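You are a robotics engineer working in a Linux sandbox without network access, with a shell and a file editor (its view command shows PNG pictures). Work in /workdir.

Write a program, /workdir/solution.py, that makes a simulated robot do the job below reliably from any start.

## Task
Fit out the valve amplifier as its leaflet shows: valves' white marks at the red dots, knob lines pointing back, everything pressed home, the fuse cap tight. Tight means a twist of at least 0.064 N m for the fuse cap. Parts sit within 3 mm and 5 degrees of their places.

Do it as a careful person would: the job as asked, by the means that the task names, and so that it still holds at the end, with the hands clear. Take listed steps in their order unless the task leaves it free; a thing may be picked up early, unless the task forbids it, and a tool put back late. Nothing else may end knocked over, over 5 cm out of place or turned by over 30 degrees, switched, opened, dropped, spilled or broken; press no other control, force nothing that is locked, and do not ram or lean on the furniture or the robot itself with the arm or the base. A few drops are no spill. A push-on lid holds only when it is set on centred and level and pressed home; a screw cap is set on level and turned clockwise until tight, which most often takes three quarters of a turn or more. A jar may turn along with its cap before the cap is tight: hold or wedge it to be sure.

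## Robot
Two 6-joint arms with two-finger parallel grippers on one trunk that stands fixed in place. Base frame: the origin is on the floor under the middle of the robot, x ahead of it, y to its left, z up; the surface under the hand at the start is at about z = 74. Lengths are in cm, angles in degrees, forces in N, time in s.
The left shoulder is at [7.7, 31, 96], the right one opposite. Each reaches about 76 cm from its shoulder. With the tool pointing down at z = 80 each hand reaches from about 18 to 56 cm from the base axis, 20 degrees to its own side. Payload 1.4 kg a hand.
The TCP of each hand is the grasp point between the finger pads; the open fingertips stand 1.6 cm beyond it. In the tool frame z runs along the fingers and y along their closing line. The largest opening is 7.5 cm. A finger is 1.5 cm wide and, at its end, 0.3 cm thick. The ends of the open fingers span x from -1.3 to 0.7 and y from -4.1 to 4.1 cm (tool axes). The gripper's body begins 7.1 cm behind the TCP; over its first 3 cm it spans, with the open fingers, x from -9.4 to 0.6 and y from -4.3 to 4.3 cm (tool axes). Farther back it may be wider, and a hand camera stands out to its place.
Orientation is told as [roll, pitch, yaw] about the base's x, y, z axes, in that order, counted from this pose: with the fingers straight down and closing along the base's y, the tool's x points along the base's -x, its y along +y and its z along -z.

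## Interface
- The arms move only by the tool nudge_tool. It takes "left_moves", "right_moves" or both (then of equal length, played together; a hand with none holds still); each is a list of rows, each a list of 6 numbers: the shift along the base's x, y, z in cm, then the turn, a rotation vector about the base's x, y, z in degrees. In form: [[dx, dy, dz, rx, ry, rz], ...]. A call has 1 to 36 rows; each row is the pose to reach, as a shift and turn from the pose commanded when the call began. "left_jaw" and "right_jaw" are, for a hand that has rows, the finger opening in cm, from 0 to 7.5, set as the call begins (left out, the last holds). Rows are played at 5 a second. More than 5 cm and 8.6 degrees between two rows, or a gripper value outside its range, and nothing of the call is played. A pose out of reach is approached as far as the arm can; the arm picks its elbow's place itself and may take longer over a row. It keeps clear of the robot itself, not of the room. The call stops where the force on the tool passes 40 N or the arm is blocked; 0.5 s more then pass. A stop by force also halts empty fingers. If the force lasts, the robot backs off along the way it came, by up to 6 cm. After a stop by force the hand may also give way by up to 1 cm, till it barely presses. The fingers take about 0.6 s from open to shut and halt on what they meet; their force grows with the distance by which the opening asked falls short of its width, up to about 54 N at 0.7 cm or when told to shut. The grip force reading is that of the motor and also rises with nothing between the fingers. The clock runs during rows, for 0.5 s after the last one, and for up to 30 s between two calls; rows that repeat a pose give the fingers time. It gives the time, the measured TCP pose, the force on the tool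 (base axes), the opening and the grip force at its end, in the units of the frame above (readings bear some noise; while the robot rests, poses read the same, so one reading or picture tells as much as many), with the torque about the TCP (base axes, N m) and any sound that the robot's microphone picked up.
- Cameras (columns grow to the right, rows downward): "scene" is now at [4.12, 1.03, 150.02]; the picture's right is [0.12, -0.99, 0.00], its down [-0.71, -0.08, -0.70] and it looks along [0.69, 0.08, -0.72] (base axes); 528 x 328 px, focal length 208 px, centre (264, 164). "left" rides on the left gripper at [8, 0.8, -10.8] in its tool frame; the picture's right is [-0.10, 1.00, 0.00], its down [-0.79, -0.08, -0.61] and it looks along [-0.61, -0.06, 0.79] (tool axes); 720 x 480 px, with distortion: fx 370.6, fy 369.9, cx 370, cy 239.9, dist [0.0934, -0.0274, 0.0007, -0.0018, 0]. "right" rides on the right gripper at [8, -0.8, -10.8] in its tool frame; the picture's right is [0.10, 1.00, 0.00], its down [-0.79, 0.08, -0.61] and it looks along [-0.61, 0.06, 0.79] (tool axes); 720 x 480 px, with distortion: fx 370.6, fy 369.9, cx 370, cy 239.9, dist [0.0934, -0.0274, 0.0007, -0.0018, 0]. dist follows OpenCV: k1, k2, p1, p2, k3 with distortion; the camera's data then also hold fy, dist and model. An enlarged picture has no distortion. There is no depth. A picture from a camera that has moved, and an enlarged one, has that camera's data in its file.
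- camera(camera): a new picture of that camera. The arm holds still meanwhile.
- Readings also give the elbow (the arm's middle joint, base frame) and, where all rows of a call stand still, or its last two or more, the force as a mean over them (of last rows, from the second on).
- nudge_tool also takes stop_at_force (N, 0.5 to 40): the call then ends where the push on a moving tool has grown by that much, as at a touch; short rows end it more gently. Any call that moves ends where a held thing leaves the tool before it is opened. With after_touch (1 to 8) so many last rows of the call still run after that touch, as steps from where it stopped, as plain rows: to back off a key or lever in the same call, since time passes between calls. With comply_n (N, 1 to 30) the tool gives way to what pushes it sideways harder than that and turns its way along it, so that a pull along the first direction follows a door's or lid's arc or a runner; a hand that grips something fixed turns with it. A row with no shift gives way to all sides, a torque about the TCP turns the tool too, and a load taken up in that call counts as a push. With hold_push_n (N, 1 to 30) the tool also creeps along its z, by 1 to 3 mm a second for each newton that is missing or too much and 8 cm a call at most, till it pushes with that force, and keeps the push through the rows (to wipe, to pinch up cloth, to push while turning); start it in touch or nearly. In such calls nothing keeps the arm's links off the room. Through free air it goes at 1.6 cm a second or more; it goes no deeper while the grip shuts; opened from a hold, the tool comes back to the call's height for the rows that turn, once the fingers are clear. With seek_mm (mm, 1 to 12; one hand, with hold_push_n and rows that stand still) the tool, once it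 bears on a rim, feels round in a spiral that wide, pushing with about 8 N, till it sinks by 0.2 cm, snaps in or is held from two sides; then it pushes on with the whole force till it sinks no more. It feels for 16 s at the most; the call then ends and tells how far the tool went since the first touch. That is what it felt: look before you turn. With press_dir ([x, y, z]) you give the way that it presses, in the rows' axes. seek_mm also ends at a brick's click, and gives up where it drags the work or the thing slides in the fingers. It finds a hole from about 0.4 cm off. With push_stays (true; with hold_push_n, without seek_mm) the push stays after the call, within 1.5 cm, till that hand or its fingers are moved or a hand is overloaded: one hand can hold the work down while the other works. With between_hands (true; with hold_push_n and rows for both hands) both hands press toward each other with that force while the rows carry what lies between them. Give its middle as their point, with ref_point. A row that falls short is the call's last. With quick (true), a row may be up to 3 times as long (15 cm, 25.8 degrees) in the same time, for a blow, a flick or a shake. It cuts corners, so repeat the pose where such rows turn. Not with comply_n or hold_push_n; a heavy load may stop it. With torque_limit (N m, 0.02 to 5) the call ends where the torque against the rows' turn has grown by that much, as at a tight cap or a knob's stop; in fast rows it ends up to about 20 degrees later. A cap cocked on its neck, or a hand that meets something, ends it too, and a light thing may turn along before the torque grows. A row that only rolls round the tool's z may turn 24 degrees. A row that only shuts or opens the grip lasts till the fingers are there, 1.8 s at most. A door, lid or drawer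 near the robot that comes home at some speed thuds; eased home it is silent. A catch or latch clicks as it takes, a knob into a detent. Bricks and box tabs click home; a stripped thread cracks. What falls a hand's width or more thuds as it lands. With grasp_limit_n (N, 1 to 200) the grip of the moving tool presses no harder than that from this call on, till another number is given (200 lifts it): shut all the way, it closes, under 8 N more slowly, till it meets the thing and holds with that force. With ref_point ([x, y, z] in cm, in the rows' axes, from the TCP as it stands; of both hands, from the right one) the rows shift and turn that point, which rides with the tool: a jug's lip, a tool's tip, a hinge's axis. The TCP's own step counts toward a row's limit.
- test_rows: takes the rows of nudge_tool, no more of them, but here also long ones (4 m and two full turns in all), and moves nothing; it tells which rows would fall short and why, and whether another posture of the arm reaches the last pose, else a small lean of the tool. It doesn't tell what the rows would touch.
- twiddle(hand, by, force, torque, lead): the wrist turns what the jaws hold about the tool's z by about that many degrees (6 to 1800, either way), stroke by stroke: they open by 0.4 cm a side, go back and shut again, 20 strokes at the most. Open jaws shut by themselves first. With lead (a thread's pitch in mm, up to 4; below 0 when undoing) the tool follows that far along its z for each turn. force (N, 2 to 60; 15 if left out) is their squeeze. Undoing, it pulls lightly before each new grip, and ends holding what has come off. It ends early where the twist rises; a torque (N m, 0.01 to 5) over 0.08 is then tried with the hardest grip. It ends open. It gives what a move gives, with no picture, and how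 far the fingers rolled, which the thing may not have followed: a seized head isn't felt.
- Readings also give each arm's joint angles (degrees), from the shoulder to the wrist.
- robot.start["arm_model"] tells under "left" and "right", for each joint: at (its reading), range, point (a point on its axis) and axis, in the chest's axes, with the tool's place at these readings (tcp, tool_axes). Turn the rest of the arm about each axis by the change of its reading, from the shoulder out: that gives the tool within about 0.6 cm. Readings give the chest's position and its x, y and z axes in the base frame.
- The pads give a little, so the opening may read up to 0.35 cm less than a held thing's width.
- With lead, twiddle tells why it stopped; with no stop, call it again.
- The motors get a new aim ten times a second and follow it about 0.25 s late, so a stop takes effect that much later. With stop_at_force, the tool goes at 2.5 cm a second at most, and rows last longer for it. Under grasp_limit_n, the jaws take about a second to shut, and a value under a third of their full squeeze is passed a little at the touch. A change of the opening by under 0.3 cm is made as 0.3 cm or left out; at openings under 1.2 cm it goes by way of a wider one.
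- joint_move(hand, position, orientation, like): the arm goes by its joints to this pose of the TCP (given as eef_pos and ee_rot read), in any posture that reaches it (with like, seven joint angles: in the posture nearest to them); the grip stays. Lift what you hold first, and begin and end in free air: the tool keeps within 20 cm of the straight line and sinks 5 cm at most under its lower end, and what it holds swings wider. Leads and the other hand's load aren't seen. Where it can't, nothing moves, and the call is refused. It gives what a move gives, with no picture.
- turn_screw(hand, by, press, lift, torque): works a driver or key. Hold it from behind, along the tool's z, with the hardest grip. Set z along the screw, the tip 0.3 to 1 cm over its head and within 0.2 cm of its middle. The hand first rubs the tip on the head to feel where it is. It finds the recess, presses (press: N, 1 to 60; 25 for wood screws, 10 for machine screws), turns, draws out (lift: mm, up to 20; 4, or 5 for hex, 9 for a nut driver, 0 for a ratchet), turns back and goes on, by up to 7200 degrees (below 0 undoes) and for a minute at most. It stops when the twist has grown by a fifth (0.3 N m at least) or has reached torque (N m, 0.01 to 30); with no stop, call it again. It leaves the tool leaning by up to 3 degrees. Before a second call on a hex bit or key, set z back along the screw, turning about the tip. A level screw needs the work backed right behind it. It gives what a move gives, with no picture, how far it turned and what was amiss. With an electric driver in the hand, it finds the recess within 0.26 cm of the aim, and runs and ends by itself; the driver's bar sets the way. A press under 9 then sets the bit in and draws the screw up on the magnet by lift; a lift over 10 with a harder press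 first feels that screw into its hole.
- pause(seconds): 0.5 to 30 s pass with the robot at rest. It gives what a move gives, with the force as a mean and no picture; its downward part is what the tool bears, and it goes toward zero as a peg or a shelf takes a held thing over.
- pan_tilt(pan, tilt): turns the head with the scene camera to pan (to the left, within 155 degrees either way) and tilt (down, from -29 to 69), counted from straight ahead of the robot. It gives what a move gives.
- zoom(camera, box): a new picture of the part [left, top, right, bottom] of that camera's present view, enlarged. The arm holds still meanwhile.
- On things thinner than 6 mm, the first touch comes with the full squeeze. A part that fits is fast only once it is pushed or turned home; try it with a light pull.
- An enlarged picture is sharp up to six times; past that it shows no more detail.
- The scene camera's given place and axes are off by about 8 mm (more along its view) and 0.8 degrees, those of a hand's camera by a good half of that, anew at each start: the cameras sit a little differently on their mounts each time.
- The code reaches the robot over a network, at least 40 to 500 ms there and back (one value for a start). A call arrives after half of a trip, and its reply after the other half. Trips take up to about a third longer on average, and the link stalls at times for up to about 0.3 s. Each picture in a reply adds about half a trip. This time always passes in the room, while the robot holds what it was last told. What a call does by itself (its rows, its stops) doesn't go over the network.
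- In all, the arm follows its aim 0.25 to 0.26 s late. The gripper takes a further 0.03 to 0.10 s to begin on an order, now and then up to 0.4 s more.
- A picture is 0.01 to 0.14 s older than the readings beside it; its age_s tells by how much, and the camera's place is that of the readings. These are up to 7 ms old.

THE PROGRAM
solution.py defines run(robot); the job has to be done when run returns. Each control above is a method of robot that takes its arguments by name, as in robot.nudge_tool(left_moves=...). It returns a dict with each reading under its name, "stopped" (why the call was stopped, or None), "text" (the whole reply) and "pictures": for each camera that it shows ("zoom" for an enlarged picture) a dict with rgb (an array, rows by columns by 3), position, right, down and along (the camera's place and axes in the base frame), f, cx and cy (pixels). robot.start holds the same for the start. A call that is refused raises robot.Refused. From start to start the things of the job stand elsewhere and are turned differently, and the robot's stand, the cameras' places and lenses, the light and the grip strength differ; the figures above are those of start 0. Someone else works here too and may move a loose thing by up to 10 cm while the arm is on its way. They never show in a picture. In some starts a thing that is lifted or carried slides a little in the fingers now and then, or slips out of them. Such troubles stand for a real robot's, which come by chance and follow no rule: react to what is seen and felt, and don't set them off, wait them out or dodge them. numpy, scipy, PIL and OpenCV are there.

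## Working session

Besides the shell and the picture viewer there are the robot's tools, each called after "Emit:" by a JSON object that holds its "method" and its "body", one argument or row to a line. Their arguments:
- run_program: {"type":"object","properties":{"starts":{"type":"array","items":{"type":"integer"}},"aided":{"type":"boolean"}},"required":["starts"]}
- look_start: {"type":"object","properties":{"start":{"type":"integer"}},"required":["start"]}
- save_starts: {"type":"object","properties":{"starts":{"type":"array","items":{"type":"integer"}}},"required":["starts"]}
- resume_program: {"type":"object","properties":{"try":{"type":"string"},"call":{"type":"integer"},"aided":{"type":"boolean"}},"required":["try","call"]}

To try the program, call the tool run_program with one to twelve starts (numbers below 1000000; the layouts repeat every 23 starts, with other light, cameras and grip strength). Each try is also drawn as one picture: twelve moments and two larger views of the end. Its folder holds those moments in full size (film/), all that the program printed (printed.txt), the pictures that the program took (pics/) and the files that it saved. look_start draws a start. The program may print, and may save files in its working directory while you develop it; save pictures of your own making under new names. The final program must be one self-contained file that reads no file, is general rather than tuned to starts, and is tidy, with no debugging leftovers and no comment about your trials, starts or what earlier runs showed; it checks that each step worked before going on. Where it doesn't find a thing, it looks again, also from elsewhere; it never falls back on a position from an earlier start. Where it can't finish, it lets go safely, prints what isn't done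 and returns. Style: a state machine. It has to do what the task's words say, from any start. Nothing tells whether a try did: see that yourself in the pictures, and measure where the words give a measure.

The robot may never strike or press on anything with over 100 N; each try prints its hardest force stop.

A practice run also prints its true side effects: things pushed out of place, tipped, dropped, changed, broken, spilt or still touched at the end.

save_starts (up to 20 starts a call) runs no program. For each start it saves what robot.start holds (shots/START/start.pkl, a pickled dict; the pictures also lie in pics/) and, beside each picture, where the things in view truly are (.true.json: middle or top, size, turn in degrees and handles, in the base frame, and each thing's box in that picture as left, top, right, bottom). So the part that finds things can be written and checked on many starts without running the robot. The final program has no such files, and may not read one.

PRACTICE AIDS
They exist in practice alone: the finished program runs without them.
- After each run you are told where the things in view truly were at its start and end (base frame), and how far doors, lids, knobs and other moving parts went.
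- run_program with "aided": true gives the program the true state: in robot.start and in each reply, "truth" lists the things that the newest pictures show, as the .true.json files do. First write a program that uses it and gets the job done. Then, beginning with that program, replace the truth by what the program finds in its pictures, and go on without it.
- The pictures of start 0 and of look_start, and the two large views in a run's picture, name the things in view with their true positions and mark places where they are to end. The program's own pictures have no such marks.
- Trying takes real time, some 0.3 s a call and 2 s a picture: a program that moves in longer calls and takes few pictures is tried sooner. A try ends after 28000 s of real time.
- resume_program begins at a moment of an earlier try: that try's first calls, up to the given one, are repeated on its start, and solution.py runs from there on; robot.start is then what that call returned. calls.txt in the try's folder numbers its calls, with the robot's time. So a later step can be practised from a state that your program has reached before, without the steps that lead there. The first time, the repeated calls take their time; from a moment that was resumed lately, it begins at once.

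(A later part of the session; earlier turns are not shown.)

```bash
cd /workdir && cat src/parts.py src/plan.py
```

```text
RED, GOLD, WOOD, BLUE, DARK, BRIGHT = range(6)


class Badge:
    """A white stripe that shows how a round thing is turned: (x, z) points along it, and half its angle."""

    def __init__(self, points, half):
        self.points, self.half = np.insert(np.array(points, float), 1, 0.0, axis=1), int(half)

    def turn(self, view, T, solids):
        """By how many degrees the thing at T has to be turned for its stripe to match the picture, or None."""
        points = np.array([self.points @ rot_z(angle).T for angle in range(360)])
        pixels = view.project(apply(T, points))
        seen = ~hidden(points.reshape(-1, 3), inverse(T)[:3, 3], solids).reshape(360, -1) & view.contains(pixels)
        colours = np.log(view.sample(pixels) + 8)
        shade = seen * (2 * colours.min(axis=-1) - colours.max(axis=-1))

        def mean(offset, reach):
            total, count = (np.roll(ndimage.uniform_filter1d(a.sum(axis=1, dtype=float), 2 * reach + 1, mode="wrap"), -offset)
                            for a in (shade, seen))
            return np.where(count > 0.3 * len(self.points), total / np.maximum(count, 0.01), np.nan)

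        contrast = np.nan_to_num(mean(0, self.half - 1) - np.maximum(mean(self.half + 5, 3), mean(-self.half - 5, 3)))
        across, along = np.gradient(pixels.mean(axis=1), axis=0), pixels[:, -1] - pixels[:, 0]
        area = np.abs(across[:, 0] * along[:, 1] - across[:, 1] * along[:, 0])
        contrast[area < 0.28 * area.max()] = 0.0
        best = int(contrast.argmax())
        rival = contrast[np.abs(wrap(np.arange(360) - best)) > 2 * self.half].max()
        return float(wrap(best)) if contrast[best] > max(0.35, 1.5 * rival) else None


class Swatch:
    """Points of a thing that have one colour, and points round them that have not."""

    def __init__(self, colour, inside, outside):
        self.colour, self.points = colour, np.r_[inside, outside]
        self.weights = np.r_[np.full(len(inside), 1 / len(inside)), np.full(len(outside), -1 / len(outside))]


def circle(radius, height, count=12):
    angle = np.linspace(0, 2 * np.pi, count, endpoint=False)
    return np.c_[radius * np.cos(angle), radius * np.sin(angle), np.full(count, height)]


def lattice(xs, ys, height):
    return np.array([(x, y, height) for x in xs for y in ys], float)


class Thing:
    """Something that can be fitted to a picture, by the circles and outlines of its round body."""
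    angular = False      # whether its outline changes as it turns
    badge = None         # the stripe that shows the turn of a round thing, where that matters
    turn_seen = False    # whether this stripe has been seen
    rings = ()           # sharp circular edges, as (radius, height)
    flanks = ()          # sharp outlines, as pairs of (radius, height)
    spacing = 0.12       # distance between marks along an edge
    swatches = ()        # its colours, by which it is told from afar
    grain = 0.3          # step of a search for these colours
    yaws = (0,)          # turns that this search tries
    stands = 0.0         # height of its frame over the table where it is laid out
    holder = None        # the block in which it stands, or the amplifier once it is fitted
    place = None         # its pose in the base frame, once it is found
    former = None        # the point at which it stood before it went missing
    likeness = 0.0       # how well the head last saw its colours at its place

    def details(self, eye):
        return Marks()

    def match(self, view, T, screens):
        """1 if the picture shows that this thing and not one of a like shape is at T, -1 if another, 0 if unsure."""
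        return 1

    def marks(self, eye, screens):
        """The marks that can be seen from the eye (own frame) past the screens."""
        marks = self.details(eye)
        for ring in self.rings:
            marks += ring_marks(*ring, self.spacing)
        for flank in self.flanks:
            marks += flank_marks(*flank, eye, self.spacing)
        return marks[~hidden(marks.points, eye, [(self.opaque, np.eye(4), -0.04)] + screens)]


class Amplifier(Thing):
    name, angular, grain, yaws = "amplifier", True, 1.2, range(-90, 91, 10)
    body = Box((-8.7, -13.2, 0), (8.7, 13.2, PLATE))
    swatches = (Swatch(BRIGHT, lattice((-7, -4, -1, 2), range(-10, 11, 4), PLATE),
                       np.r_[lattice((-10.5, 6.5), range(-10, 11, 4), PLATE), lattice((-6, -2, 2), (-14, 14), PLATE)]),
                Swatch(DARK, lattice((-8.5,), range(-10, 11, 2), PLATE / 2), lattice((-6.5, -11.5), range(-10, 11, 4), 2.5)))

    def marks(self, eye, screens):
        return amplifier_marks(eye, screens)


class Block(Thing):
    """A wooden block in which parts stand."""
    angular = True

    def __init__(self, name, depth, width, height, holes):
        self.name, self.holes = name, holes
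        self.body = self.opaque = Box((-depth / 2, -width / 2, 0), (depth / 2, width / 2, height))
        self.grain, self.yaws = depth / 16 + 0.1, range(-45, 45, 10) if depth == width else range(-90, 90, 15)
        shares = np.linspace(-0.5, 0.5, 5)
        rim = np.r_[lattice(shares, (-0.5, 0.5), 0), lattice((-0.5, 0.5), shares[1:-1], 0)]
        self.swatches = (Swatch(WOOD, rim * (depth - 1.4, width - 1.4, 0) + UP * height,
                                rim * (depth + 3, width + 3, 0) + UP * height / 2),)

    def details(self, eye):
        (x, y, z), marks = self.body.high, Marks()
        corners = [(x, y), (-x, y), (-x, -y), (x, -y)]
        for first, second in zip(corners, corners[1:] + corners[:1]):
            for start, end in (((*first, 0), (*second, 0)), ((*first, z), (*second, z)), ((*first, 0), (*first, z))):
                marks += line_marks(start, end, x / 10)
        return marks


class Part(Thing):
    """A loose part. Its frame lies in the middle of its underside, x toward the amplifier's back when fitted."""
    hangs = 0.0          # how far it reaches below its frame
    draw = 0.0           # how far it sticks in the block that holds it
    pad = (-0.3, 0.0, 0.8)
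    squeeze = 40.0
    leeway = 0.08        # how far off it may be aimed at its opening
    probes = (0.5, 1.2)  # how far beyond that opening the hand is sent to try it
    fastening = "press"  # the state that makes it fast
    faint = False        # whether it is better found by its block than by itself
    leans = range(10, 56, 5)
    turns = range(-90, 91, 10)

    def __init__(self, name, profile, seat, gates, grip_height):
        self.name, self.seat = name, pose(seat)
        self.body = self.opaque = Lathe(profile)
        self.gates, self.grip_height = gates, grip_height
        self.width = 2 * float(self.body.radius_at(grip_height))
        self.standoff = self.body.top - grip_height + 3.5

    @property
    def guide(self):
        """The thing that the hand steers by on its way to the part."""
        return self.holder if self.faint and self.holder is not None else self

    def hold(self, heading, lean, back=0.0):
        """The tool's pose in the part's frame, drawn back along the fingers by so much."""
        R = hand_rotation(heading, lean)
        return pose(vec(0, 0, self.grip_height) - R @ (self.pad + back * UP), R)

    def skin(self):
        """Points round the part, with room below it for a slide in the fingers."""
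        return np.concatenate([circle(self.body.radius, z, 8) for z in np.linspace(-self.hangs - 1.0, self.body.top, 5)])


class Valve(Part):
    stands, hangs, draw, pad = 2.0, 1.4, 1.4, (0.0, 0.0, 0.0)
    turns, probes = range(-50, 51, 10), (0.5, 1.2, 2.0)
    badge = Badge([(-1.48, z) for z in np.linspace(0.4, 1.7, 6)], 8.2)

    def __init__(self, name, colour, height, collar, disc, bulbous):
        self.glass, self.collar, self.colour = [(1.4, 2.3), (1.4, height - 1.35)], collar, colour
        if bulbous:
            self.glass = [(1.35, 2.3), (1.74, 0.425 * height), (1.9, 0.617 * height), (1.36, 0.797 * height),
                          (1.36, height - 1.22)]
        profile = [(1.46, 0), (1.46, collar), *self.glass, (1.1, height - 0.45), (0.5, height)]
        super().__init__(name, profile, (0, SOCKET_Y[name], SOCKET_TOP), (1.45,), 0.59 * height if bulbous else 5.0)
        self.opaque = Lathe([(1.46, 0), (1.46, collar), (0.5, collar), (0.5, 3.0), (0.85, 3.0), (0.85, disc),
                             (1.15, disc), (1.15, height - 0.75), (0.5, height - 0.15)])
        self.rings = ((1.46, 0.0), (1.46, collar), (1.362, collar), (1.16, disc))
        self.flanks = (((1.46, 0.05), (1.46, 2.05)), *zip(self.glass, self.glass[1:]))

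    def match(self, view, T, screens):
        """Valves are told apart by the colour of their collars."""
        eye, points = inverse(T)[:3, 3], np.concatenate([circle(1.46, z, 36) for z in (0.6, 1.0, 1.4)])
        points = points[(unit(eye - points) * unit(points * (1, 1, 0))).sum(axis=1) > 0.2]
        pixels = view.project(apply(T, points[~hidden(points, eye, screens)]))
        pixels = pixels[view.contains(pixels)]
        if len(pixels) < 18:
            return 0
        red, green, blue = np.log(np.median(view.sample(pixels), axis=0) + 6)
        shown = {RED: red > green + 0.65, BLUE: blue > green + 0.15, DARK: blue < green < red < green + 0.5}
        return 1 if shown[self.colour] else -int(any(shown.values()))

    def details(self, eye):
        marks = dome_marks(*self.glass[-1], self.body.top, eye)
        for side in (-1, 1):
            marks += line_marks((-1.474, side * 0.21, 0.25), (-1.474, side * 0.21, 1.85), 0.08)
            pin = vec(-0.6, side * 0.595, 0)
            marks += flank_marks((0.184, -1.27), (0.184, 0), eye - pin, 0.1).moved(pose(pin))
        for z in (0.18, self.collar - 0.18):
            marks += line_marks((-1.474, -0.15, z), (-1.474, 0.15, z), 0.08)
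        return marks


class Shield(Part):
    pad, spacing = (0.0, 0.0, 0.0), 0.2
    rings = ((2.05, 0.0), (2.0, 9.6), (0.78, 9.6))
    flanks = (((2.05, 0.1), (2.05, 9.4)),)
    swatches = (Swatch(DARK, circle(0.3, 9.6, 4), circle(1.4, 9.6)),)

    def __init__(self):
        super().__init__("shield", [(2.05, 0), (2.05, 9.6)], (0, SOCKET_Y["driver"], PLATE), (9.1, 1.7), 7.6)


class Fuse(Part):
    stands, draw, squeeze, spacing, fastening, faint = 0.4, 1.2, 25.0, 0.05, "lower", True
    rings = ((0.3175, 0.055), (0.263, 0.61), (0.3175, 2.645), (0.263, 3.2))
    flanks = (((0.3175, 0.08), (0.3175, 0.52)), ((0.292, 0.7), (0.292, 2.5)), ((0.3175, 2.68), (0.3175, 3.12)))

    def __init__(self):
        super().__init__("fuse", [(0.3175, 0), (0.3175, 3.2)], (FRONT_ROW, HOLDER_Y, PLATE), (2.13,), 2.75)
        self.opaque = Lathe([(0.26, 0), (0.3175, 0.055), (0.3175, 0.55), (0.26, 0.61), (0, 0.61), (0, 2.59), (0.26, 2.59),
                             (0.3175, 2.645), (0.3175, 3.145), (0.26, 3.2)])


class Cap(Part):
    fastening, leans = "set_on", (35, 40)
    rings = ((0.98, 0.0), (0.91, 2.2))
    flanks = (((0.99, 0.05), (0.99, 2.05)),)
    swatches = (Swatch(DARK, circle(0.65, 1.1, 8), circle(2.4, 1.1)),)

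    def __init__(self):
        super().__init__("fuse cap", [(1.0, 0), (1.0, 2.2)], (FRONT_ROW, HOLDER_Y, PLATE + 1.3), (0.83,), 1.55)


class Knob(Part):
    spacing, squeeze = 0.07, 50.0

    def __init__(self, name, radius, colour):
        skirt, self.face = 1.1 * radius, 0.9 * radius
        profile = [(skirt, 0), (skirt, 0.2), (radius, 0.35), (radius, 1.76), (self.face, 1.9)]
        super().__init__(name, profile, (FRONT_ROW, DIALS[name][0], PLATE + 0.3), (1.3,), 1.4)
        self.swatches = (Swatch(colour, circle(0.65 * radius, 1.0, 8), circle(radius + 1.4, 1.0)),)
        self.badge = Badge([(x * self.face, 1.92) for x in np.linspace(0.45, 0.9, 6)], 7.0 / self.face)
        self.rings, self.flanks = ((skirt, 0.0), (self.face, 1.9)), (((radius - 0.02, 0.5), (radius - 0.02, 1.7)),)

    def details(self, eye):
        sides = (line_marks((0.2, y, 1.926), (self.face - 0.05, y, 1.926), 0.05) for y in (-0.085, 0.085))
        return sum(sides, Marks())


def parts_in_order():
    return [Valve("rectifier", RED, 8.7, 2.087, 7.15, True), Valve("output R", DARK, 9.3, 2.11, 7.5, True),
            Valve("output L", DARK, 9.3, 2.11, 7.5, True), Valve("driver", BLUE, 7.4, 2.16, 6.61, False),
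            Shield(), Fuse(), Cap(), Knob("small knob", 1.05, RED), Knob("large knob", 1.45, GOLD)]


ROBOT_PLATE = Box((-8.2, -43.2, 79.8), (16.2, 43.2, 86.2))    # the robot's own base, on which the arms stand
WALLS = (Box((-90, -70, -10), (40, -59, 80)), Box((25, -70, 0), (40, 70, 30)))    # side wall and leaflets, from the amplifier
SHOULDER = Lathe([(4.3, -10.0), (4.3, -5.0), (6.2, -3.0), (6.2, 7.0)])    # an arm's first two joints, round its foot
# ---------------------------------------------------------------- planning

SLACK = 1.4      # cm by which the jaws are opened wider than the part that they go for
SHALLOW = 0.6    # cm by which the fingers reach less far down a part that is only moved aside
APRON = Box((-30, -20, 0), (-13, 21, 0))    # where parts may be put aside, in front of the amplifier

# How a part is held and where it goes: onto its seat or, with a spot, to that pose on the table.
Plan = collections.namedtuple("Plan", "cost arm lean pick_heading seat_heading spot", defaults=[None])


class Room:
    """What stands on the table, as far as it has been found."""

    def __init__(self):
        self.amplifier, self.parts = Amplifier(), parts_in_order()
        self.blocks = [Block("valve block", 12.5, 12.5, 2.0, list(itertools.product((-3.6, 3.6), repeat=2))),
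                       Block("fuse block", 3.6, 5.0, 1.6, [(0.0, 0.0)])]
        for part in self.parts:
            part.holder = {Valve: self.blocks[0], Fuse: self.blocks[1]}.get(type(part))

    def riders(self, thing):
        """The parts that stand in a block, or that are fitted to the amplifier."""
        return [part for part in self.parts if part.holder is thing]

    def standing(self):
        """The things that stand on the table itself and matter to what is left to do."""
        return self.blocks + self.riders(None)

    def missing(self):
        return [thing for thing in self.standing() if thing.place is None]

    def forget(self, thing):
        """Have a thing looked for anew; for a part that stands in a block, that block."""
        thing = thing.holder or thing
        thing.likeness = 0.0
        thing.former = thing.former if thing.place is None else thing.place[:3, 3]
        for each in [thing] + self.riders(thing):
            each.place, each.turn_seen = None, False

    def furniture(self, without=None):
        """The amplifier's and the blocks' solids."""
        found = [(block.body, block.place) for block in self.blocks if block is not without and block.place is not None]
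        if without is not self.amplifier and self.amplifier.place is not None:
            found += [(shape, self.amplifier.place @ at) for shape, at in FITTINGS + CHASSIS]
        return found

    def loose(self, without=None):
        return [(part.body, part.place) for part in self.parts if part is not without and part.place is not None]

    def solids(self, without=None):
        walls = [(wall, self.amplifier.place) for wall in WALLS if self.amplifier.place is not None]
        return self.furniture(without) + self.loose(without) + walls

    def screens(self, thing):
        """What may hide a thing, each with the margin by which it does."""
        return ([(*solid, -0.06) for solid in self.furniture(thing)] + [(*solid, 0.08) for solid in self.loose(thing)]
                + [(ROBOT_PLATE, np.eye(4), 0.3)])

    def seat(self, part):
        return self.amplifier.place @ part.seat

    def place_amplifier(self, place):
        self.amplifier.place = place
        for part in self.riders(self.amplifier):
            part.place = self.seat(part)


def own_clearance(arm, q, skin):
    """Gap between the hand and the robot's own body, by which the robot judges its commands."""
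    points = apply(arm.kinematics.frames(q)[2], skin)
    return min(ROBOT_PLATE.distance(points).min(), SHOULDER.distance(points - arm.kinematics.foot).min()) - 0.2


def clearance(arm, q, skin, solids):
    """Least gap round the hand in a posture; the fingertips may come closer than the rest."""
    points = apply(arm.belief.tool(q), skin)
    allowance = np.interp(skin[:, 2], (0.0, 1.6), (0.0, 0.6))
    gap = min((points[:, 2] - TABLE + 1.5 * allowance).min(), own_clearance(arm, q, skin))
    for shape, place in solids:
        local = apply(inverse(place), points)
        if (np.maximum(local.min(axis=0) - shape.high, shape.low - local.max(axis=0)) < gap).all():
            gap = min(gap, (shape.distance(local) + allowance).min())
    return gap


def strain(arm, q):
    """How awkward a posture is for the arm: 0 when easy, infinite when it cannot be taken."""
    if q is None:
        return math.inf
    limits = arm.kinematics.limits
    spare = min((q - limits[:, 0]).min(), (limits[:, 1] - q).min(), q[2] - arm.kinematics.crank - 22)
    return math.inf if spare < 4 else 12 / spare + (abs(q[4] - 90) / 50) ** 2


def awkwardness(arm, tool, skin, solids, close, clear):
    """Cost of working at a pose, which is left by the shifts close, past things, and clear, in the open."""
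    cost, gap = 0.0, math.inf
    for k, shift in enumerate([0, *close, *clear]):
        q = arm.belief.joints_for(shifted(tool, shift))
        cost = max(cost, strain(arm, q))
        if cost < math.inf and k <= len(close):
            gap = min(gap, clearance(arm, q, skin, solids))
        if cost == math.inf or gap < 0.1:
            return math.inf
    return cost + 3 * max(0.0, 1.3 - gap) ** 2 / gap ** 0.5


def cheapest(plans):
    return min((plan for plan in plans if plan is not None and plan.cost < math.inf), key=lambda plan: plan.cost, default=None)


class Planner:
    """Finds the arm and the hold that take a part from where it stands to its seat."""

    def __init__(self, room, arms, part):
        self.room, self.arms, self.part = room, arms, part
        self.solids, self.wide = room.solids(without=part), Gripper(part.width + SLACK).skin()
        self.snug = Gripper(part.width + 0.7).skin()
        self.seatings = sorted((Plan(self.seating(arm, lean, turn), arm, lean, turn, turn)
                                for arm in arms for lean in part.leans for turn in part.turns), key=lambda plan: plan.cost)

    def best(self):
        direct = self.direct()
        if self.part.holder is not None or direct is not None and direct.cost < 5:
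            return direct
        return cheapest([direct, self.by_way_of_spot()])

    def seating(self, arm, lean, turn):
        """Cost of a hold at the seat. To press, the command has to lead far beyond where the hand stays."""
        part = self.part
        tool = self.room.seat(part) @ part.hold(turn, lean)
        cost = awkwardness(arm, tool, self.snug, self.solids, [2.5 * UP], [(part.gates[0] + 4) * UP])
        if cost < math.inf and part.fastening == "press":
            q = arm.belief.joints_for(tool)
            for force in (15.0, 28.0):
                led = q + arm.wind_up(q, force, inverse(part.hold(turn, lean))[:3, 3])
                cost += 4 * max(0.0, 0.6 - own_clearance(arm, led, self.snug)) + 10 * (not arm.allows(led))
        return cost + (turn / 70) ** 2 + ((lean - 25) / 20) ** 2

    def picking(self, arm, tool):
        back = -tool[:3, 2]
        return awkwardness(arm, tool, self.wide, self.solids, (3 * UP, 3 * back, 7 * back), (8 * UP, 11 * back))

    def direct(self):
        """A round part may be taken from any side; one with a stripe only from the side that its seat asks for."""
        part, best, tried = self.part, None, set()
        for plan in self.seatings:
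            if plan.cost >= (best.cost if best else math.inf):
                break
            if part.badge or (plan.arm, plan.lean) not in tried:
                tried.add((plan.arm, plan.lean))
                for heading in [plan.seat_heading] if part.badge else range(-180, 180, 15):
                    cost = plan.cost + self.picking(plan.arm, part.place @ part.hold(heading, plan.lean))
                    best = cheapest([best, plan._replace(cost=cost, pick_heading=heading)])
        return best

    def by_way_of_spot(self):
        """Take the part by its top however that can be done, and stand it where it can be taken for its seat."""
        part, seating = self.part, cheapest(self.seatings)

        def by_top(arm, lean, heading, place):
            tool = place @ part.hold(heading, lean, SHALLOW)
            cost = awkwardness(arm, tool, self.wide, self.solids, [-k * tool[:3, 2] for k in (2, 4, 7)], ())
            return Plan(cost + (lean / 50) ** 2, arm, lean, heading, heading, place)

        first = cheapest(by_top(arm, lean, heading, part.place) for arm in self.arms
                         for lean in range(-40, 51, 5) for heading in range(-180, 180, 10))
        if first is None or seating is None:
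            return None
        first = cheapest(by_top(first.arm, first.lean + lean, first.pick_heading + turn, part.place)
                         for lean in (-2.5, 0, 2.5) for turn in (-6, -3, 0, 3, 6))
        points = [point for point in apply(self.room.amplifier.place, APRON.grid(4.0, 0.0))
                  if all(shape.distance(apply(inverse(at), point + UP)) > 6 for shape, at in self.solids)]
        plans = []
        for point, yaw in itertools.product(points, range(0, 360, 20)):
            plan = by_top(first.arm, first.lean, first.pick_heading, pose(point, rot_z(yaw)))
            if plan.cost < 3:
                again = self.picking(seating.arm, plan.spot @ part.hold(seating.seat_heading, seating.lean))
                plans.append(plan._replace(cost=first.cost + plan.cost + again + seating.cost))
        return cheapest(plans)


def plan_sweep(room, arm, part, plan):
    """The range of headings through which the hand can turn the part on its seat."""
    solids, skin = room.solids(without=part), Gripper(part.width + 1.0).skin()

    def limit(step):
        heading = plan.seat_heading
        while abs(heading - plan.seat_heading) < 60:
            q = arm.belief.joints_for(room.seat(part) @ part.hold(heading + step, plan.lean))
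            if strain(arm, q) > 3 or clearance(arm, q, skin, solids) < 0.9:
                break
            heading += step
        return heading

    return limit(-5), limit(5)


def plan_view(room, arms, point, distance, turn, lean_wanted):
    """An arm and a pose from which its camera sees the point in the free half of its picture."""
    solids, skin, options = room.solids(), Gripper(7.5).skin(), []
    facing = bearing(room.amplifier.place[:3, 0]) + turn
    for arm in arms:
        for heading in range(-180, 180, 15):
            for lean in range(lean_wanted - 40, lean_wanted + 31, 10):
                R = hand_rotation(facing + heading, lean)
                eye = point - distance * R @ arm.mount[:3, :3] @ unit(vec(0, -0.3, 1))
                tool = pose(eye - R @ arm.mount[:3, 3], R)
                q = arm.belief.joints_for(tool)
                cost = strain(arm, q) + (heading / 45) ** 2 + ((lean - lean_wanted) / 18) ** 2
                if cost < math.inf:
                    options.append((cost, len(options), arm, q, tool, eye))
    for _, _, arm, q, tool, eye in sorted(options):
        screened = hidden(point[None], eye, [(ROBOT_PLATE, np.eye(4), 1.0)])[0]
        if not screened and clearance(arm, q, skin, solids) > 2.5:
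            return arm, tool
    return None, None


def plan_route(arm, goal, skin, solids):
    """Postures that lead the hand to the goal with room to spare: straight there, or up and over."""
    first, last = arm.joints, arm.belief.joints_for(goal)
    if last is None:
        return None
    ends = [(arm.belief.tool(q)[:3, 3], clearance(arm, q, skin, solids)) for q in (first, last)]
    least = min(0.3, ends[0][1] - 0.2, ends[1][1] - 0.2)

    def shortfall(start, end):
        worst = 0.0
        for share in np.linspace(0, 1, 3 + int(np.abs(end - start).max() / 2.5))[1:]:
            q = start + share * (end - start)
            here, gap = arm.belief.tool(q)[:3, 3], clearance(arm, q, skin, solids)
            if gap < least:
                return math.inf
            worst = max(worst, min([3.0] + [min(room - 0.15, 1.0) + 0.15 * np.linalg.norm(here - at) for at, room in ends]) - gap)
        return worst

    def exits(q):
        """Ways from a posture up into the open, each with its length."""
        T, found = arm.belief.tool(q), [(0.0, [q])]
        inward = unit((arm.kinematics.foot - T[:3, 3]) * (1, 1, 0))
        for top, back in itertools.product((89, 95, 101, 107), (0, 6, 13, -7)):
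            rise = top - T[2, 3]
            way = [arm.belief.joints_for(shifted(T, UP * rise * share + inward * back * share ** 2)) for share in (0.33, 0.67, 1.0)]
            if rise > 0 and all(step is not None and arm.allows(step) for step in way):
                found.append((rise + abs(back), [q] + way))
        return found

    known, best = {}, (math.inf, None)

    def leg(way):
        if id(way) not in known:
            known[id(way)] = max((shortfall(a, b) for a, b in zip(way, way[1:])), default=0.0)
        return known[id(way)]

    options = [(a + b, out, back) for (a, out), (b, back) in itertools.product(exits(first), exits(last))]
    for _, out, back in sorted(options, key=lambda option: option[0]):
        worst = max(leg(out), leg(back))
        if worst < best[0]:
            worst = max(worst, shortfall(out[-1], back[-1]))
        if worst < best[0]:
            best = worst, out[1:] + back[::-1]
        if worst <= 0:
            break
    return best[1]
```

```bash
cd /workdir && cat src/find.py src/vision.py
```

```text
# ------------------------------------------------------ finding things from afar

ZONE = Box((-32, -50, 0), (20, 40, 0))    # where things are looked for, round the amplifier


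def ramp(values, low, high):
    return np.clip((values - low) / (high - low), 0, 1)


class Finding:
    """Where a fit puts a thing that stands upright at a known height, and how sure that is."""

    def __init__(self, subject, fit, camera, height):
        found, eye = camera @ fit.T @ subject.spin, camera[:3, 3]
        ray = found[:3, 3] - eye
        self.place = pose(eye + ray * (height - eye[2]) / ray[2], rot_z(bearing(found[:3, 0])))
        self.fit, self.turn_seen, self.likeness, self.match = fit, subject.turn_seen, 0.0, 0


class Outlook:
    """A camera's present view, in which things are looked for by their colours and then, enlarged, by their edges."""

    def __init__(self, viewer, view, room):
        self.viewer, self.view, self.room, self.camera = viewer, view, room, viewer.camera
        self.eye, self.back = self.camera[:3, 3], inverse(self.camera)
        table = self.eye * (1, 1, 0) + UP * TABLE + disc(100, 2.0)
        table = table[self.sees(table) & (table[:, 0] > 0)]
        grey = np.median(view.sample(self.pixels(table)) if len(table) > 20 else view.rgb.reshape(-1, 3), axis=0)
        shade = np.log((cv2.GaussianBlur(view.rgb, (0, 0), 0.8) + 6) / (grey + 6))
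        red, blue, light = shade[..., 0] - shade[..., 1], shade[..., 2] - shade[..., 1], shade.max(axis=2)
        warm = ramp(red - blue, 0.25, 0.45) * ramp(-blue - 0.3 * red, -0.05, 0.1)
        yellow = ramp(-blue - 1.5 * red, 0.0, 0.15)
        self.colours = [ramp(red + 0.8 * blue, 0.25, 0.5) * ramp(red, 0.3, 0.5), warm * yellow, warm * (1 - yellow),
                        ramp(blue - red, 0.25, 0.5), ramp(-light, 0.35, 0.65), ramp(light, 0.15, 0.35)]

    def pixels(self, points):
        return self.view.project(apply(self.back, points))

    def shows(self, points):
        return self.view.contains(self.pixels(points)) & (apply(self.back, points)[..., 2] > 5)

    def sees(self, points, without=None):
        """Which points are in the picture with nothing known in front of them."""
        seen = self.shows(points)
        screens = self.room.screens(without) + moved_screens(self.camera, self.viewer.hand(0.15))
        seen[seen] = ~hidden(points[seen], self.eye, screens)
        return seen

    def likeness(self, thing, points, yaw=0.0):
        """How well the picture has the thing's colours if it stands at each of the points."""
        return np.mean([self.view.sample(self.pixels(points[:, None] + swatch.points @ rot_z(yaw).T),
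                                         self.colours[swatch.colour]) @ swatch.weights for swatch in thing.swatches], axis=0)

    def likeness_in_place(self, thing):
        return self.likeness(thing, thing.place[None, :3, 3], bearing(thing.place[:3, 0]))[0]

    def guesses(self, thing, around, zone):
        """The best few poses in a zone round a pose at which the picture has the thing's colours."""
        points = apply(around, zone.grid(thing.grain, 0.0))
        tell = thing.swatches[0].points[0, 2] * UP
        points, options = points[self.shows(points + tell)], []
        for yaw in bearing(around[:3, 0]) + np.array(thing.yaws if len(points) else []):
            score = self.likeness(thing, points, yaw)
            options.append(np.c_[points, np.full(len(points), yaw), score][score > 0.3])
        options, found = np.concatenate(options or [np.zeros((0, 5))]), []
        options = options[self.sees(options[:, :3] + tell, without=thing)]
        while len(options) and len(found) < 5:
            best = options[options[:, 4].argmax()]
            found.append(pose(best[:3], rot_z(best[3])))
            options = options[(np.linalg.norm(options[:, :3] - best[:3], axis=1) > 6 * thing.grain)
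                              | (np.abs(wrap(2 * (options[:, 3] - best[3]))) > 50)]
        return found

    def close_up(self, thing, places):
        return self.viewer.close_up(np.concatenate([apply(place, thing.body.corners()) for place in places]), 3.0)

    def measure(self, thing, guess, view, doubt):
        subject = Subject(thing, self.back @ guess, self.viewer, self.room)
        fit = subject.fit(view, variances(doubt, doubt, max(0.3 * doubt, self.viewer.doubt), 0.7, 0.7, 6.0))
        finding = Finding(subject, fit, self.camera, guess[2, 3])
        finding.match = thing.match(view, subject.expected, subject.screens(subject.expected))
        if thing.swatches:
            finding.likeness = self.likeness(thing, finding.place[None, :3, 3], bearing(finding.place[:3, 0]))[0]
        return finding

    def find(self, thing, around, zone):
        """The best finding of a thing that stands on the table, or None."""
        findings = []
        for guess in self.guesses(thing, around, zone):
            finding = self.measure(thing, guess, self.close_up(thing, [guess]), 1.3 * thing.grain)
            if finding.fit.support > 0.6 and finding.likeness > 0.4:
                findings.append(finding)
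                if finding.fit.support > 0.75:
                    break
        return max(findings, key=lambda finding: finding.fit.support + finding.likeness, default=None)

    def fill(self, block):
        """Tell in which holes of the block those of its parts stand that are not yet known, and how they are turned."""
        riders = self.room.riders(block)
        parts = [part for part in riders if not part.turn_seen]
        holes = [block.place @ pose((x, y, riders[0].stands)) for x, y in block.holes]
        holes = [hole for hole in holes
                 if all(np.linalg.norm((part.place - hole)[:2, 3]) > 2 for part in riders if part.turn_seen)]
        for part in parts:
            part.place = None
        view = self.close_up(parts[0], holes)
        findings = [[self.measure(part, hole, view, 0.12) for hole in holes] for part in parts]
        order = max(itertools.permutations(range(len(holes)), len(parts)),
                    key=lambda order: math.fsum(row[k].fit.support + 0.5 * row[k].match for row, k in zip(findings, order)))
        for part, k in zip(parts, order):
            part.place = holes[k]
        for part in parts:
            finding = self.measure(part, part.place, view, 0.12)
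            part.place[:3, :3], part.turn_seen = finding.place[:3, :3], finding.turn_seen

    def look_for(self, things):
        """Note the places of those things that are in view, and of the parts that stand in them."""
        for thing in things:
            finding = self.find(thing, self.room.amplifier.place, ZONE)
            if finding is not None:
                thing.place, thing.turn_seen = finding.place, finding.turn_seen
                if self.room.riders(thing):
                    self.fill(thing)


class Coverage:
    """How likely each spot of the table is to hold a missing thing."""

    def __init__(self, room):
        cells = ZONE.grid(4.0, 1.0)
        cells = cells[room.amplifier.body.distance(cells) > 1]
        self.cells, self.looks = apply(room.amplifier.place, cells), 0
        self.odds = np.exp(-(np.linalg.norm(cells, axis=1) / 35) ** 2)
        self.odds[ROBOT_PLATE.distance(self.cells * (1, 1, 0) + UP * ROBOT_PLATE.middle[2]) < 0.5] *= 0.05
        for thing in room.missing():
            if thing.former is not None:
                self.odds *= 1 + 9 * (np.linalg.norm((self.cells - thing.former)[:, :2], axis=1) < 12)

    def note(self, outlook):
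        self.odds[outlook.sees(self.cells)] *= 0.2
        self.looks += 1

    def next_spot(self):
        nearness = np.exp(-np.square(self.cells[:, None] - self.cells).sum(axis=2) / 10.0 ** 2)
        best = int((self.odds * (nearness @ self.odds)).argmax())
        self.odds *= 1 - 0.5 * nearness[best]
        self.looks += 0.25
        return self.cells[best]
# ------------------------------------------------------------------ solids

class Solid:
    """A shape between the corners low and high, which tells how far points lie outside it."""
    low = high = None

    def corners(self):
        return np.array(list(itertools.product(*zip(self.low, self.high))))


class Lathe(Solid):
    """A solid of revolution about z, given by (radius, height) corners from the bottom up."""

    def __init__(self, profile):
        self.r, self.z = np.array(profile, float).T
        self.radius, self.bottom, self.top = self.r.max(), self.z[0], self.z[-1]
        self.low, self.high = vec(-self.radius, -self.radius, self.bottom), vec(self.radius, self.radius, self.top)

    def radius_at(self, z):
        return np.interp(z, self.z + np.arange(len(self.z)) * 1e-6, self.r)

    def distance(self, points):
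        out = np.hypot(points[..., 0], points[..., 1]) - self.radius_at(points[..., 2])
        beyond = np.maximum(self.bottom - points[..., 2], points[..., 2] - self.top)
        return np.where((out > 0) & (beyond > 0), np.hypot(out, beyond), np.maximum(out, beyond))


class Box(Solid):
    def __init__(self, low, high):
        self.low, self.high = vec(*low), vec(*high)
        self.middle, self.half = (self.high + self.low) / 2, (self.high - self.low) / 2

    def distance(self, points):
        d = np.abs(points - self.middle) - self.half
        return np.linalg.norm(np.maximum(d, 0), axis=-1) + np.minimum(d.max(axis=-1), 0)

    def grid(self, step, height):
        x, y = np.meshgrid(*(np.arange(self.low[k], self.high[k], step) for k in (0, 1)))
        return np.c_[x.ravel(), y.ravel(), np.full(x.size, height)]


class Gripper(Solid):
    """The hand in its tool frame, at a given opening."""
    Z = vec(-6.0, -5.2, -4.6, -3.6, -2.8, -1.6, -0.5, 1.6)
    BACK = vec(-9.7, -9.6, -7.5, -5.6, -4.7, -3.5, -2.6, -0.8)
    THICK = vec(2.6, 2.6, 2.6, 1.9, 1.5, 1.05, 0.7, 0.3)
    FRONT = 0.55

    def __init__(self, opening):
        self.gap = opening / 2
        wide = max(4.4, self.gap + 2.6, 5.5 - self.gap)
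        self.rack = Box((-9.7, -wide, -8.5), (0.7, wide, -5.8))
        self.low, self.high = self.rack.low, vec(0.7, wide, self.Z[-1])

    def distance(self, points):
        x, y, z = points[..., 0], np.abs(points[..., 1]) - self.gap, points[..., 2]
        finger = np.maximum.reduce([x - self.FRONT, 0.75 * (np.interp(z, self.Z, self.BACK) - x), -y,
                                    y - np.interp(z, self.Z, self.THICK), z - self.Z[-1], self.Z[0] - z])
        return np.minimum(finger, self.rack.distance(points))

    def skin(self):
        """Points on the hand's surface: the fingers first, then rack, motor and camera."""
        fingers = []
        for z in np.linspace(self.Z[-1], self.Z[0], 12):
            back, thick = np.interp(z, self.Z, self.BACK), np.interp(z, self.Z, self.THICK)
            for x in np.linspace(back, self.FRONT, 2 + int((self.FRONT - back) / 1.5)):
                fingers += [(x, side * (self.gap + t), z) for side in (-1, 1) for t in (0, thick)]
        wide = self.rack.half[1]
        body = [(x, y, z) for x in np.linspace(-9.7, 0.7, 7) for y in np.linspace(-wide, wide, 7)
                for z in (-5.8, -8.5)]
        body += [(-4.4 + 3.2 * math.cos(a), 3.2 * math.sin(a), z) for z in (-11, -13, -15, -17, -19, -21)
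                 for a in np.arange(0, 6.28, 0.785)]
        body += [(x, 0, -11.5) for x in (0.5, 2, 3.5, 5, 6.5)]
        body += [(8.5 + 1.7 * math.cos(a), y, -11.8 + 1.7 * math.sin(a)) for y in (-2, 0, 2)
                 for a in np.arange(0, 6.28, 1.57)]
        return np.array(fingers + body)


def hidden(points, eye, solids):
    """Which points are screened from the eye by solids, each as (shape, pose, margin)."""
    screened = np.zeros(len(points), bool)
    for shape, place, margin in solids:
        back = inverse(place)
        start = apply(back, points)
        way = apply(back, eye) - start + 1e-9
        length = np.linalg.norm(way, axis=1)
        way /= length[:, None]
        first, last = (shape.low - margin - start) / way, (shape.high + margin - start) / way
        near = np.maximum(np.minimum(first, last).max(axis=1), 0.1)
        far = np.minimum(np.maximum(first, last).min(axis=1), length)
        hit = (near < far) & ~screened
        if hit.any():
            steps = np.linspace(near[hit], far[hit], int(np.clip((far - near)[hit].max() / 0.13, 4, 70)), axis=1)
            screened[hit] = (shape.distance(start[hit, None] + way[hit, None] * steps[..., None]) < margin).any(axis=1)
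    return screened


# ---------------------------------------------------------------- pictures

class View:
    """A picture with its lens; points are given in the camera's own frame."""

    def __init__(self, picture):
        self.rgb = np.asarray(picture["rgb"], np.float32)
        self.size = vec(self.rgb.shape[1], self.rgb.shape[0])
        self.focal = vec(picture["f"], picture.get("fy") or picture["f"])
        self.centre = vec(picture["cx"], picture["cy"]) - 0.5
        self.dist = np.array(picture.get("dist") if picture.get("dist") is not None else [0] * 5, float)
        u, _, vt = np.linalg.svd(np.array([picture["right"], picture["down"], picture["along"]], float).T)
        self.pose = pose(picture["position"], u @ vt)

    def project(self, points):
        depth = np.maximum(points[..., 2], 0.5)
        x, y = points[..., 0] / depth, points[..., 1] / depth
        if self.dist.any():
            k1, k2, p1, p2, k3 = self.dist
            r = np.minimum(x * x + y * y, 2.0)
            gain = 1 + r * (k1 + r * (k2 + r * k3))
            x, y = (x * gain + 2 * p1 * x * y + p2 * (r + 2 * x * x),
                    y * gain + 2 * p2 * x * y + p1 * (r + 2 * y * y))
        return np.stack([x, y], axis=-1) * self.focal + self.centre

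    def rays(self, pixels):
        flat = ((np.asarray(pixels, float) - self.centre) / self.focal).reshape(-1, 1, 2)
        flat = cv2.undistortPoints(flat, np.eye(3), self.dist).reshape(-1, 2)
        return unit(np.c_[flat, np.ones(len(flat))])

    def contains(self, pixels, border=3):
        return ((pixels > border) & (pixels < self.size - 1 - border)).all(axis=-1)

    def sample(self, pixels, image=None):
        """Colours (or values of another image of this size) at the pixels."""
        image = self.rgb if image is None else image
        flat = np.asarray(pixels, np.float32).reshape(-1, 2)
        padded = np.resize(flat, (-(-len(flat) // 1024), 1024, 2))
        values = cv2.remap(image, padded, None, cv2.INTER_LINEAR, borderMode=cv2.BORDER_REPLICATE)
        return values.reshape((-1,) + image.shape[2:])[:len(flat)].reshape(pixels.shape[:-1] + image.shape[2:])


# ------------------------------------------------- fitting models to pictures

class Marks:
    """Points of a model: on edges (with their tangents) or the middles of small dark spots."""

    def __init__(self, points=(), tangents=(), spot=0.0):
        self.points = np.array(points, float).reshape(-1, 3)
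        self.tangents = np.broadcast_to(np.array(tangents, float).reshape(-1, 3), self.points.shape)
        self.spot = np.broadcast_to(np.array(spot, float), len(self.points))

    def __add__(self, other):
        return Marks(np.r_[self.points, other.points], np.r_[self.tangents, other.tangents],
                     np.r_[self.spot, other.spot])

    def __getitem__(self, keep):
        return Marks(self.points[keep], self.tangents[keep], self.spot[keep])

    def __len__(self):
        return len(self.points)

    def moved(self, T):
        return Marks(apply(T, self.points), self.tangents @ T[:3, :3].T, self.spot)


def line_marks(start, end, spacing):
    start, end = vec(*start), vec(*end)
    count = max(1, int(np.linalg.norm(end - start) / spacing))
    return Marks(start + (end - start) * (np.arange(count)[:, None] + 0.5) / count, unit(end - start))


def ring_marks(radius, height, spacing):
    angle = np.linspace(0, 2 * np.pi, max(12, int(2 * np.pi * radius / spacing)), endpoint=False)
    c, s = np.cos(angle), np.sin(angle)
    return Marks(np.c_[radius * c, radius * s, 0 * c + height], np.c_[-s, c, 0 * c])


def flank_marks(lower, upper, eye, spacing):
    """The two outline edges of the cone between two (radius, height) corners."""
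    (r1, z1), (r2, z2) = lower, upper
    cosine = (r1 + (r2 - r1) / (z2 - z1) * (eye[2] - z1)) / max(math.hypot(eye[0], eye[1]), 1e-6)
    marks = Marks()
    if abs(cosine) < 0.97:
        for side in (-1, 1):
            a = math.atan2(eye[1], eye[0]) + side * math.acos(cosine)
            c, s = math.cos(a), math.sin(a)
            marks += line_marks((r1 * c, r1 * s, z1), (r2 * c, r2 * s, z2), spacing)
    return marks


def dome_marks(radius, base, top, eye):
    """The outline of a dome, half an ellipsoid, that rises from the height base to top."""
    size, centre = vec(radius, radius, top - base), vec(0, 0, base)
    toward = (eye - centre) / size
    far = toward @ toward
    side = unit(np.cross(UP, toward))
    up, angle = unit(np.cross(toward, side)), np.linspace(0.1, np.pi - 0.1, 24)[:, None]
    points = toward / far + math.sqrt(max(1 - 1 / far, 0)) * (np.cos(angle) * side + np.sin(angle) * up)
    return Marks(centre + size * points, unit(size * (np.cos(angle) * up - np.sin(angle) * side)))


def normals_of(view, T, marks):
    """Pixels of the marks, their normals in the picture and the pixels to a cm there."""
    inside = apply(T, marks.points)
    pixels = view.project(inside)
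    along = unit(view.project(apply(T, marks.points + 0.01 * marks.tangents)) - pixels + 1e-9)
    return pixels, along[:, ::-1] * (1, -1), view.focal[0] / inside[:, 2]


def find_edges(view, T, marks, reach):
    """For each mark the nearest strong edge across it: pixel, normal and weight."""
    pixels, normals, scale = normals_of(view, T, marks)
    span = max(1.5, reach * float(np.median(scale)))
    step = max(0.5, span / 12)
    half = int(span / step) + 6
    across = np.arange(-half, half + 1) * step
    aside = np.linspace(-1, 1, 5) * float(np.clip(0.04 * np.median(scale), 1.2, 4))
    grid = (pixels[:, None, None] + normals[:, None, None] * across[:, None, None]
            + (normals[:, ::-1] * (1, -1))[:, None, None] * aside[:, None])
    profile = view.sample(grid).mean(axis=2)
    blur = max(0.9 / step, 1.0)
    slope = np.linalg.norm(ndimage.gaussian_filter1d(profile, blur, axis=1, order=1), axis=-1) * blur
    level = ndimage.gaussian_filter1d(profile.mean(axis=-1), 2 * blur, axis=1)
    strength = slope / (0.012 * level + 0.7)
    peak = (slope >= np.roll(slope, 1, 1)) & (slope > np.roll(slope, -1, 1)) & (np.abs(across) <= span)
    merit = peak * strength / (strength + 4) * np.exp(-(across / span) ** 2)
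    row, best = np.arange(len(pixels)), np.clip(merit.argmax(axis=1), 1, len(across) - 2)
    a, b, c = (slope[row, best + k] for k in (-1, 0, 1))
    offset = across[best] + step * np.clip(0.5 * (a - c) / np.minimum(a - 2 * b + c, -1e-6), -1, 1)
    weight = np.clip((strength[row, best] - 1.0) / 2.5, 0, 1) * peak[row, best]
    return pixels + normals * offset[:, None], normals, weight


def find_spots(view, T, marks, reach):
    """For each mark the middle of the nearest dark spot in its level plane: pixel and weight."""
    found, weight = np.zeros((len(marks), 2)), np.zeros(len(marks))
    for size in np.unique(marks.spot):
        which = marks.spot == size
        step = size / 3
        half = int((reach + 2.5 * size) / step)
        axis = np.arange(-half, half + 1) * step
        grid = np.stack(np.meshgrid(axis, axis, [0.0], indexing="ij"), axis=-1)[:, :, 0]
        shade = view.sample(view.project(apply(T, marks.points[which, None, None] + grid)))[..., 1]
        wide = ndimage.gaussian_filter(shade, (0, 4.5, 4.5), mode="nearest")
        dark = 1 - ndimage.gaussian_filter(shade, (0, 2, 2), mode="nearest") / (wide + 1)
        far = np.linalg.norm(grid, axis=-1)
        peak = (dark == ndimage.maximum_filter(dark, (1, 3, 3))) & (far <= reach + step)
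        merit = peak * np.clip(dark, 0, 0.1) * np.exp(-(far / (reach + step)) ** 2)
        row = np.arange(which.sum())
        i, j = np.clip(np.unravel_index(merit.reshape(len(row), -1).argmax(axis=1), far.shape), 1, 2 * half - 1)
        middle = dark[row, i, j]
        point, roundness = marks.points[which] + grid[i, j], []
        for k, (a, c) in enumerate(((dark[row, i - 1, j], dark[row, i + 1, j]),
                                    (dark[row, i, j - 1], dark[row, i, j + 1]))):
            curve = np.minimum(a - 2 * middle + c, -1e-6)
            point[:, k] += step * np.clip(0.5 * (a - c) / curve, -1, 1)
            roundness.append(-curve)
        found[which] = view.project(apply(T, point))
        weight[which] = (np.clip((middle - 0.015) / 0.03, 0, 1) * peak[row, i, j]
                         * (np.minimum(*roundness) > 0.15 * np.maximum(*roundness)))
    return found, weight


class Fit:
    """A model's pose in the camera's frame, the share of its marks that were met, and its covariance."""

    def __init__(self, T, support, count, covariance):
        self.T, self.support, self.count, self.covariance = T, support, count, covariance
        self.merit = support * math.sqrt(count)


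def variances(*sigmas):
    return np.diag(np.square(sigmas))


def nudged(T, step):
    return T @ pose(step[:3], rot(step[3:]))


def own_step(T, start):
    """The step, in the model's own axes, that leads from start to T."""
    d = inverse(start) @ T
    return np.r_[d[:3, 3], rotvec(d[:3, :3])]


def pixel_slopes(view, T, points):
    base = view.project(apply(T, points))
    return base, np.stack([(view.project(apply(nudged(T, e * 0.01), points)) - base) / 0.01 for e in np.eye(6)], -1)


def visible_marks(view, T, marks):
    inside = apply(T, marks.points)
    return marks[view.contains(view.project(inside)) & (inside[:, 2] > 2)]


def refine(view, marks_for, T, prior, spread, reaches):
    """Move the model onto the picture's edges and spots, searching ever less far."""
    stiffness = np.linalg.inv(spread)
    support, total, normal = 0.0, 0, stiffness
    for reach in reaches:
        marks, pairs = visible_marks(view, T, marks_for(T)), []
        edges, spots = marks[marks.spot == 0], marks[marks.spot > 0]
        total = len(edges) + 4 * len(spots)
        if total < 8:
            return Fit(T, 0.0, total, spread)
        if len(edges):
            pairs.append((edges.points, *find_edges(view, T, edges, reach), 1.0))
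        if len(spots):
            found, weight = find_spots(view, T, spots, reach)
            pairs += [(spots.points, found, np.tile(axis, (len(spots), 1)), weight, 2.0) for axis in np.eye(2)]
        for _ in range(3):
            normal, pull, support = stiffness.copy(), -stiffness @ own_step(T, prior), 0.0
            for points, found, across, weight, worth in pairs:
                pixels, slopes = pixel_slopes(view, T, points)
                miss = ((found - pixels) * across).sum(axis=1)
                J = np.einsum("nk,nkp->np", across, slopes)
                noise = np.maximum(0.35 * reach * view.focal[0] / apply(T, points)[:, 2], 0.6)
                agree = weight / (1 + (miss / noise) ** 2) ** 2
                w = worth * agree / noise ** 2 / 2
                normal += J.T @ (J * w[:, None])
                pull += J.T @ (w * miss)
                support += worth * (np.minimum(2 * weight, 1) * (np.abs(miss) < 1.5 * noise)).sum()
            T = nudged(T, np.linalg.solve(normal, pull))
    return Fit(T, support / total, total, np.linalg.inv(normal))


def evidence_maps(view, blur):
    """Blurred maps of edge direction (three tensor parts) and of small dark spots."""
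    smooth = cv2.GaussianBlur(view.rgb, (0, 0), max(0.8, blur / 4))
    gain = max(0.9, blur / 4) / (0.012 * smooth.mean(axis=2) + 0.7) / 8
    gx, gy = (cv2.Sobel(smooth, cv2.CV_32F, *order) * gain[..., None] for order in ((1, 0), (0, 1)))
    tensor = np.stack([(gx * gx).sum(2), (gx * gy).sum(2), (gy * gy).sum(2)], axis=-1)
    tensor /= (tensor[..., 0] + tensor[..., 2] + 9)[..., None]
    green = cv2.GaussianBlur(view.rgb[..., 1], (0, 0), 0.7)
    size = 2 * int(2.5 * blur) + 3
    ground = cv2.morphologyEx(green, cv2.MORPH_CLOSE, np.ones((size, size), np.uint8))
    dark = np.clip(4 * (1 - green / (ground + 1)) - 0.4, 0, 1) * (ground > 0.7 * np.percentile(green, 80))
    dark = cv2.dilate(dark.astype(np.float32), np.ones((int(blur) | 1,) * 2, np.uint8))
    return cv2.GaussianBlur(np.dstack([tensor, dark]).astype(np.float32), (0, 0), 0.7 * blur)


def search(view, marks, T, shifts, variants, grain, keep):
    """The best few poses among the variants of T, each shifted by each of the shifts (model axes)."""
    marks = visible_marks(view, T, marks)
    if len(marks) < 6:
        return [T]
    marks = marks[(marks.spot > 0) | (np.arange(len(marks)) % (1 + len(marks) // 220) == 0)]
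    maps = evidence_maps(view, max(1.0, grain * view.focal[0] / np.median(apply(T, marks.points)[:, 2])))
    scores = []
    for variant in variants:
        base, slopes = pixel_slopes(view, variant, marks.points)
        nx, ny = normals_of(view, variant, marks)[1].T
        pixels = base + np.einsum("nkp,sp->snk", slopes[..., :3], shifts)
        m = view.sample(pixels, maps)
        edge = m[..., 0] * (nx * nx - 0.5 * ny * ny) + 3 * m[..., 1] * nx * ny + m[..., 2] * (ny * ny - 0.5 * nx * nx)
        scores.append((np.where(marks.spot > 0, 3 * m[..., 3], edge) * view.contains(pixels)).sum(axis=1))
    scores = np.array(scores)
    best, score, chosen = scores.argmax(axis=0), scores.max(axis=0), []
    for _ in range(keep):
        k = int(score.argmax())
        chosen.append(variants[best[k]] @ pose(shifts[k]))
        score[np.linalg.norm(shifts - shifts[k], axis=1) < 3 * grain] = -np.inf
    return chosen


def disc(radius, step, first=(1, 0, 0), second=(0, 1, 0)):
    """A grid of shifts over a disc in the plane of two directions."""
    axis = np.arange(-int(radius / step), int(radius / step) + 1) * step
    a, b = (g.ravel() for g in np.meshgrid(axis, axis))
    return (np.outer(a, first) + np.outer(b, second))[np.hypot(a, b) <= radius]
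```

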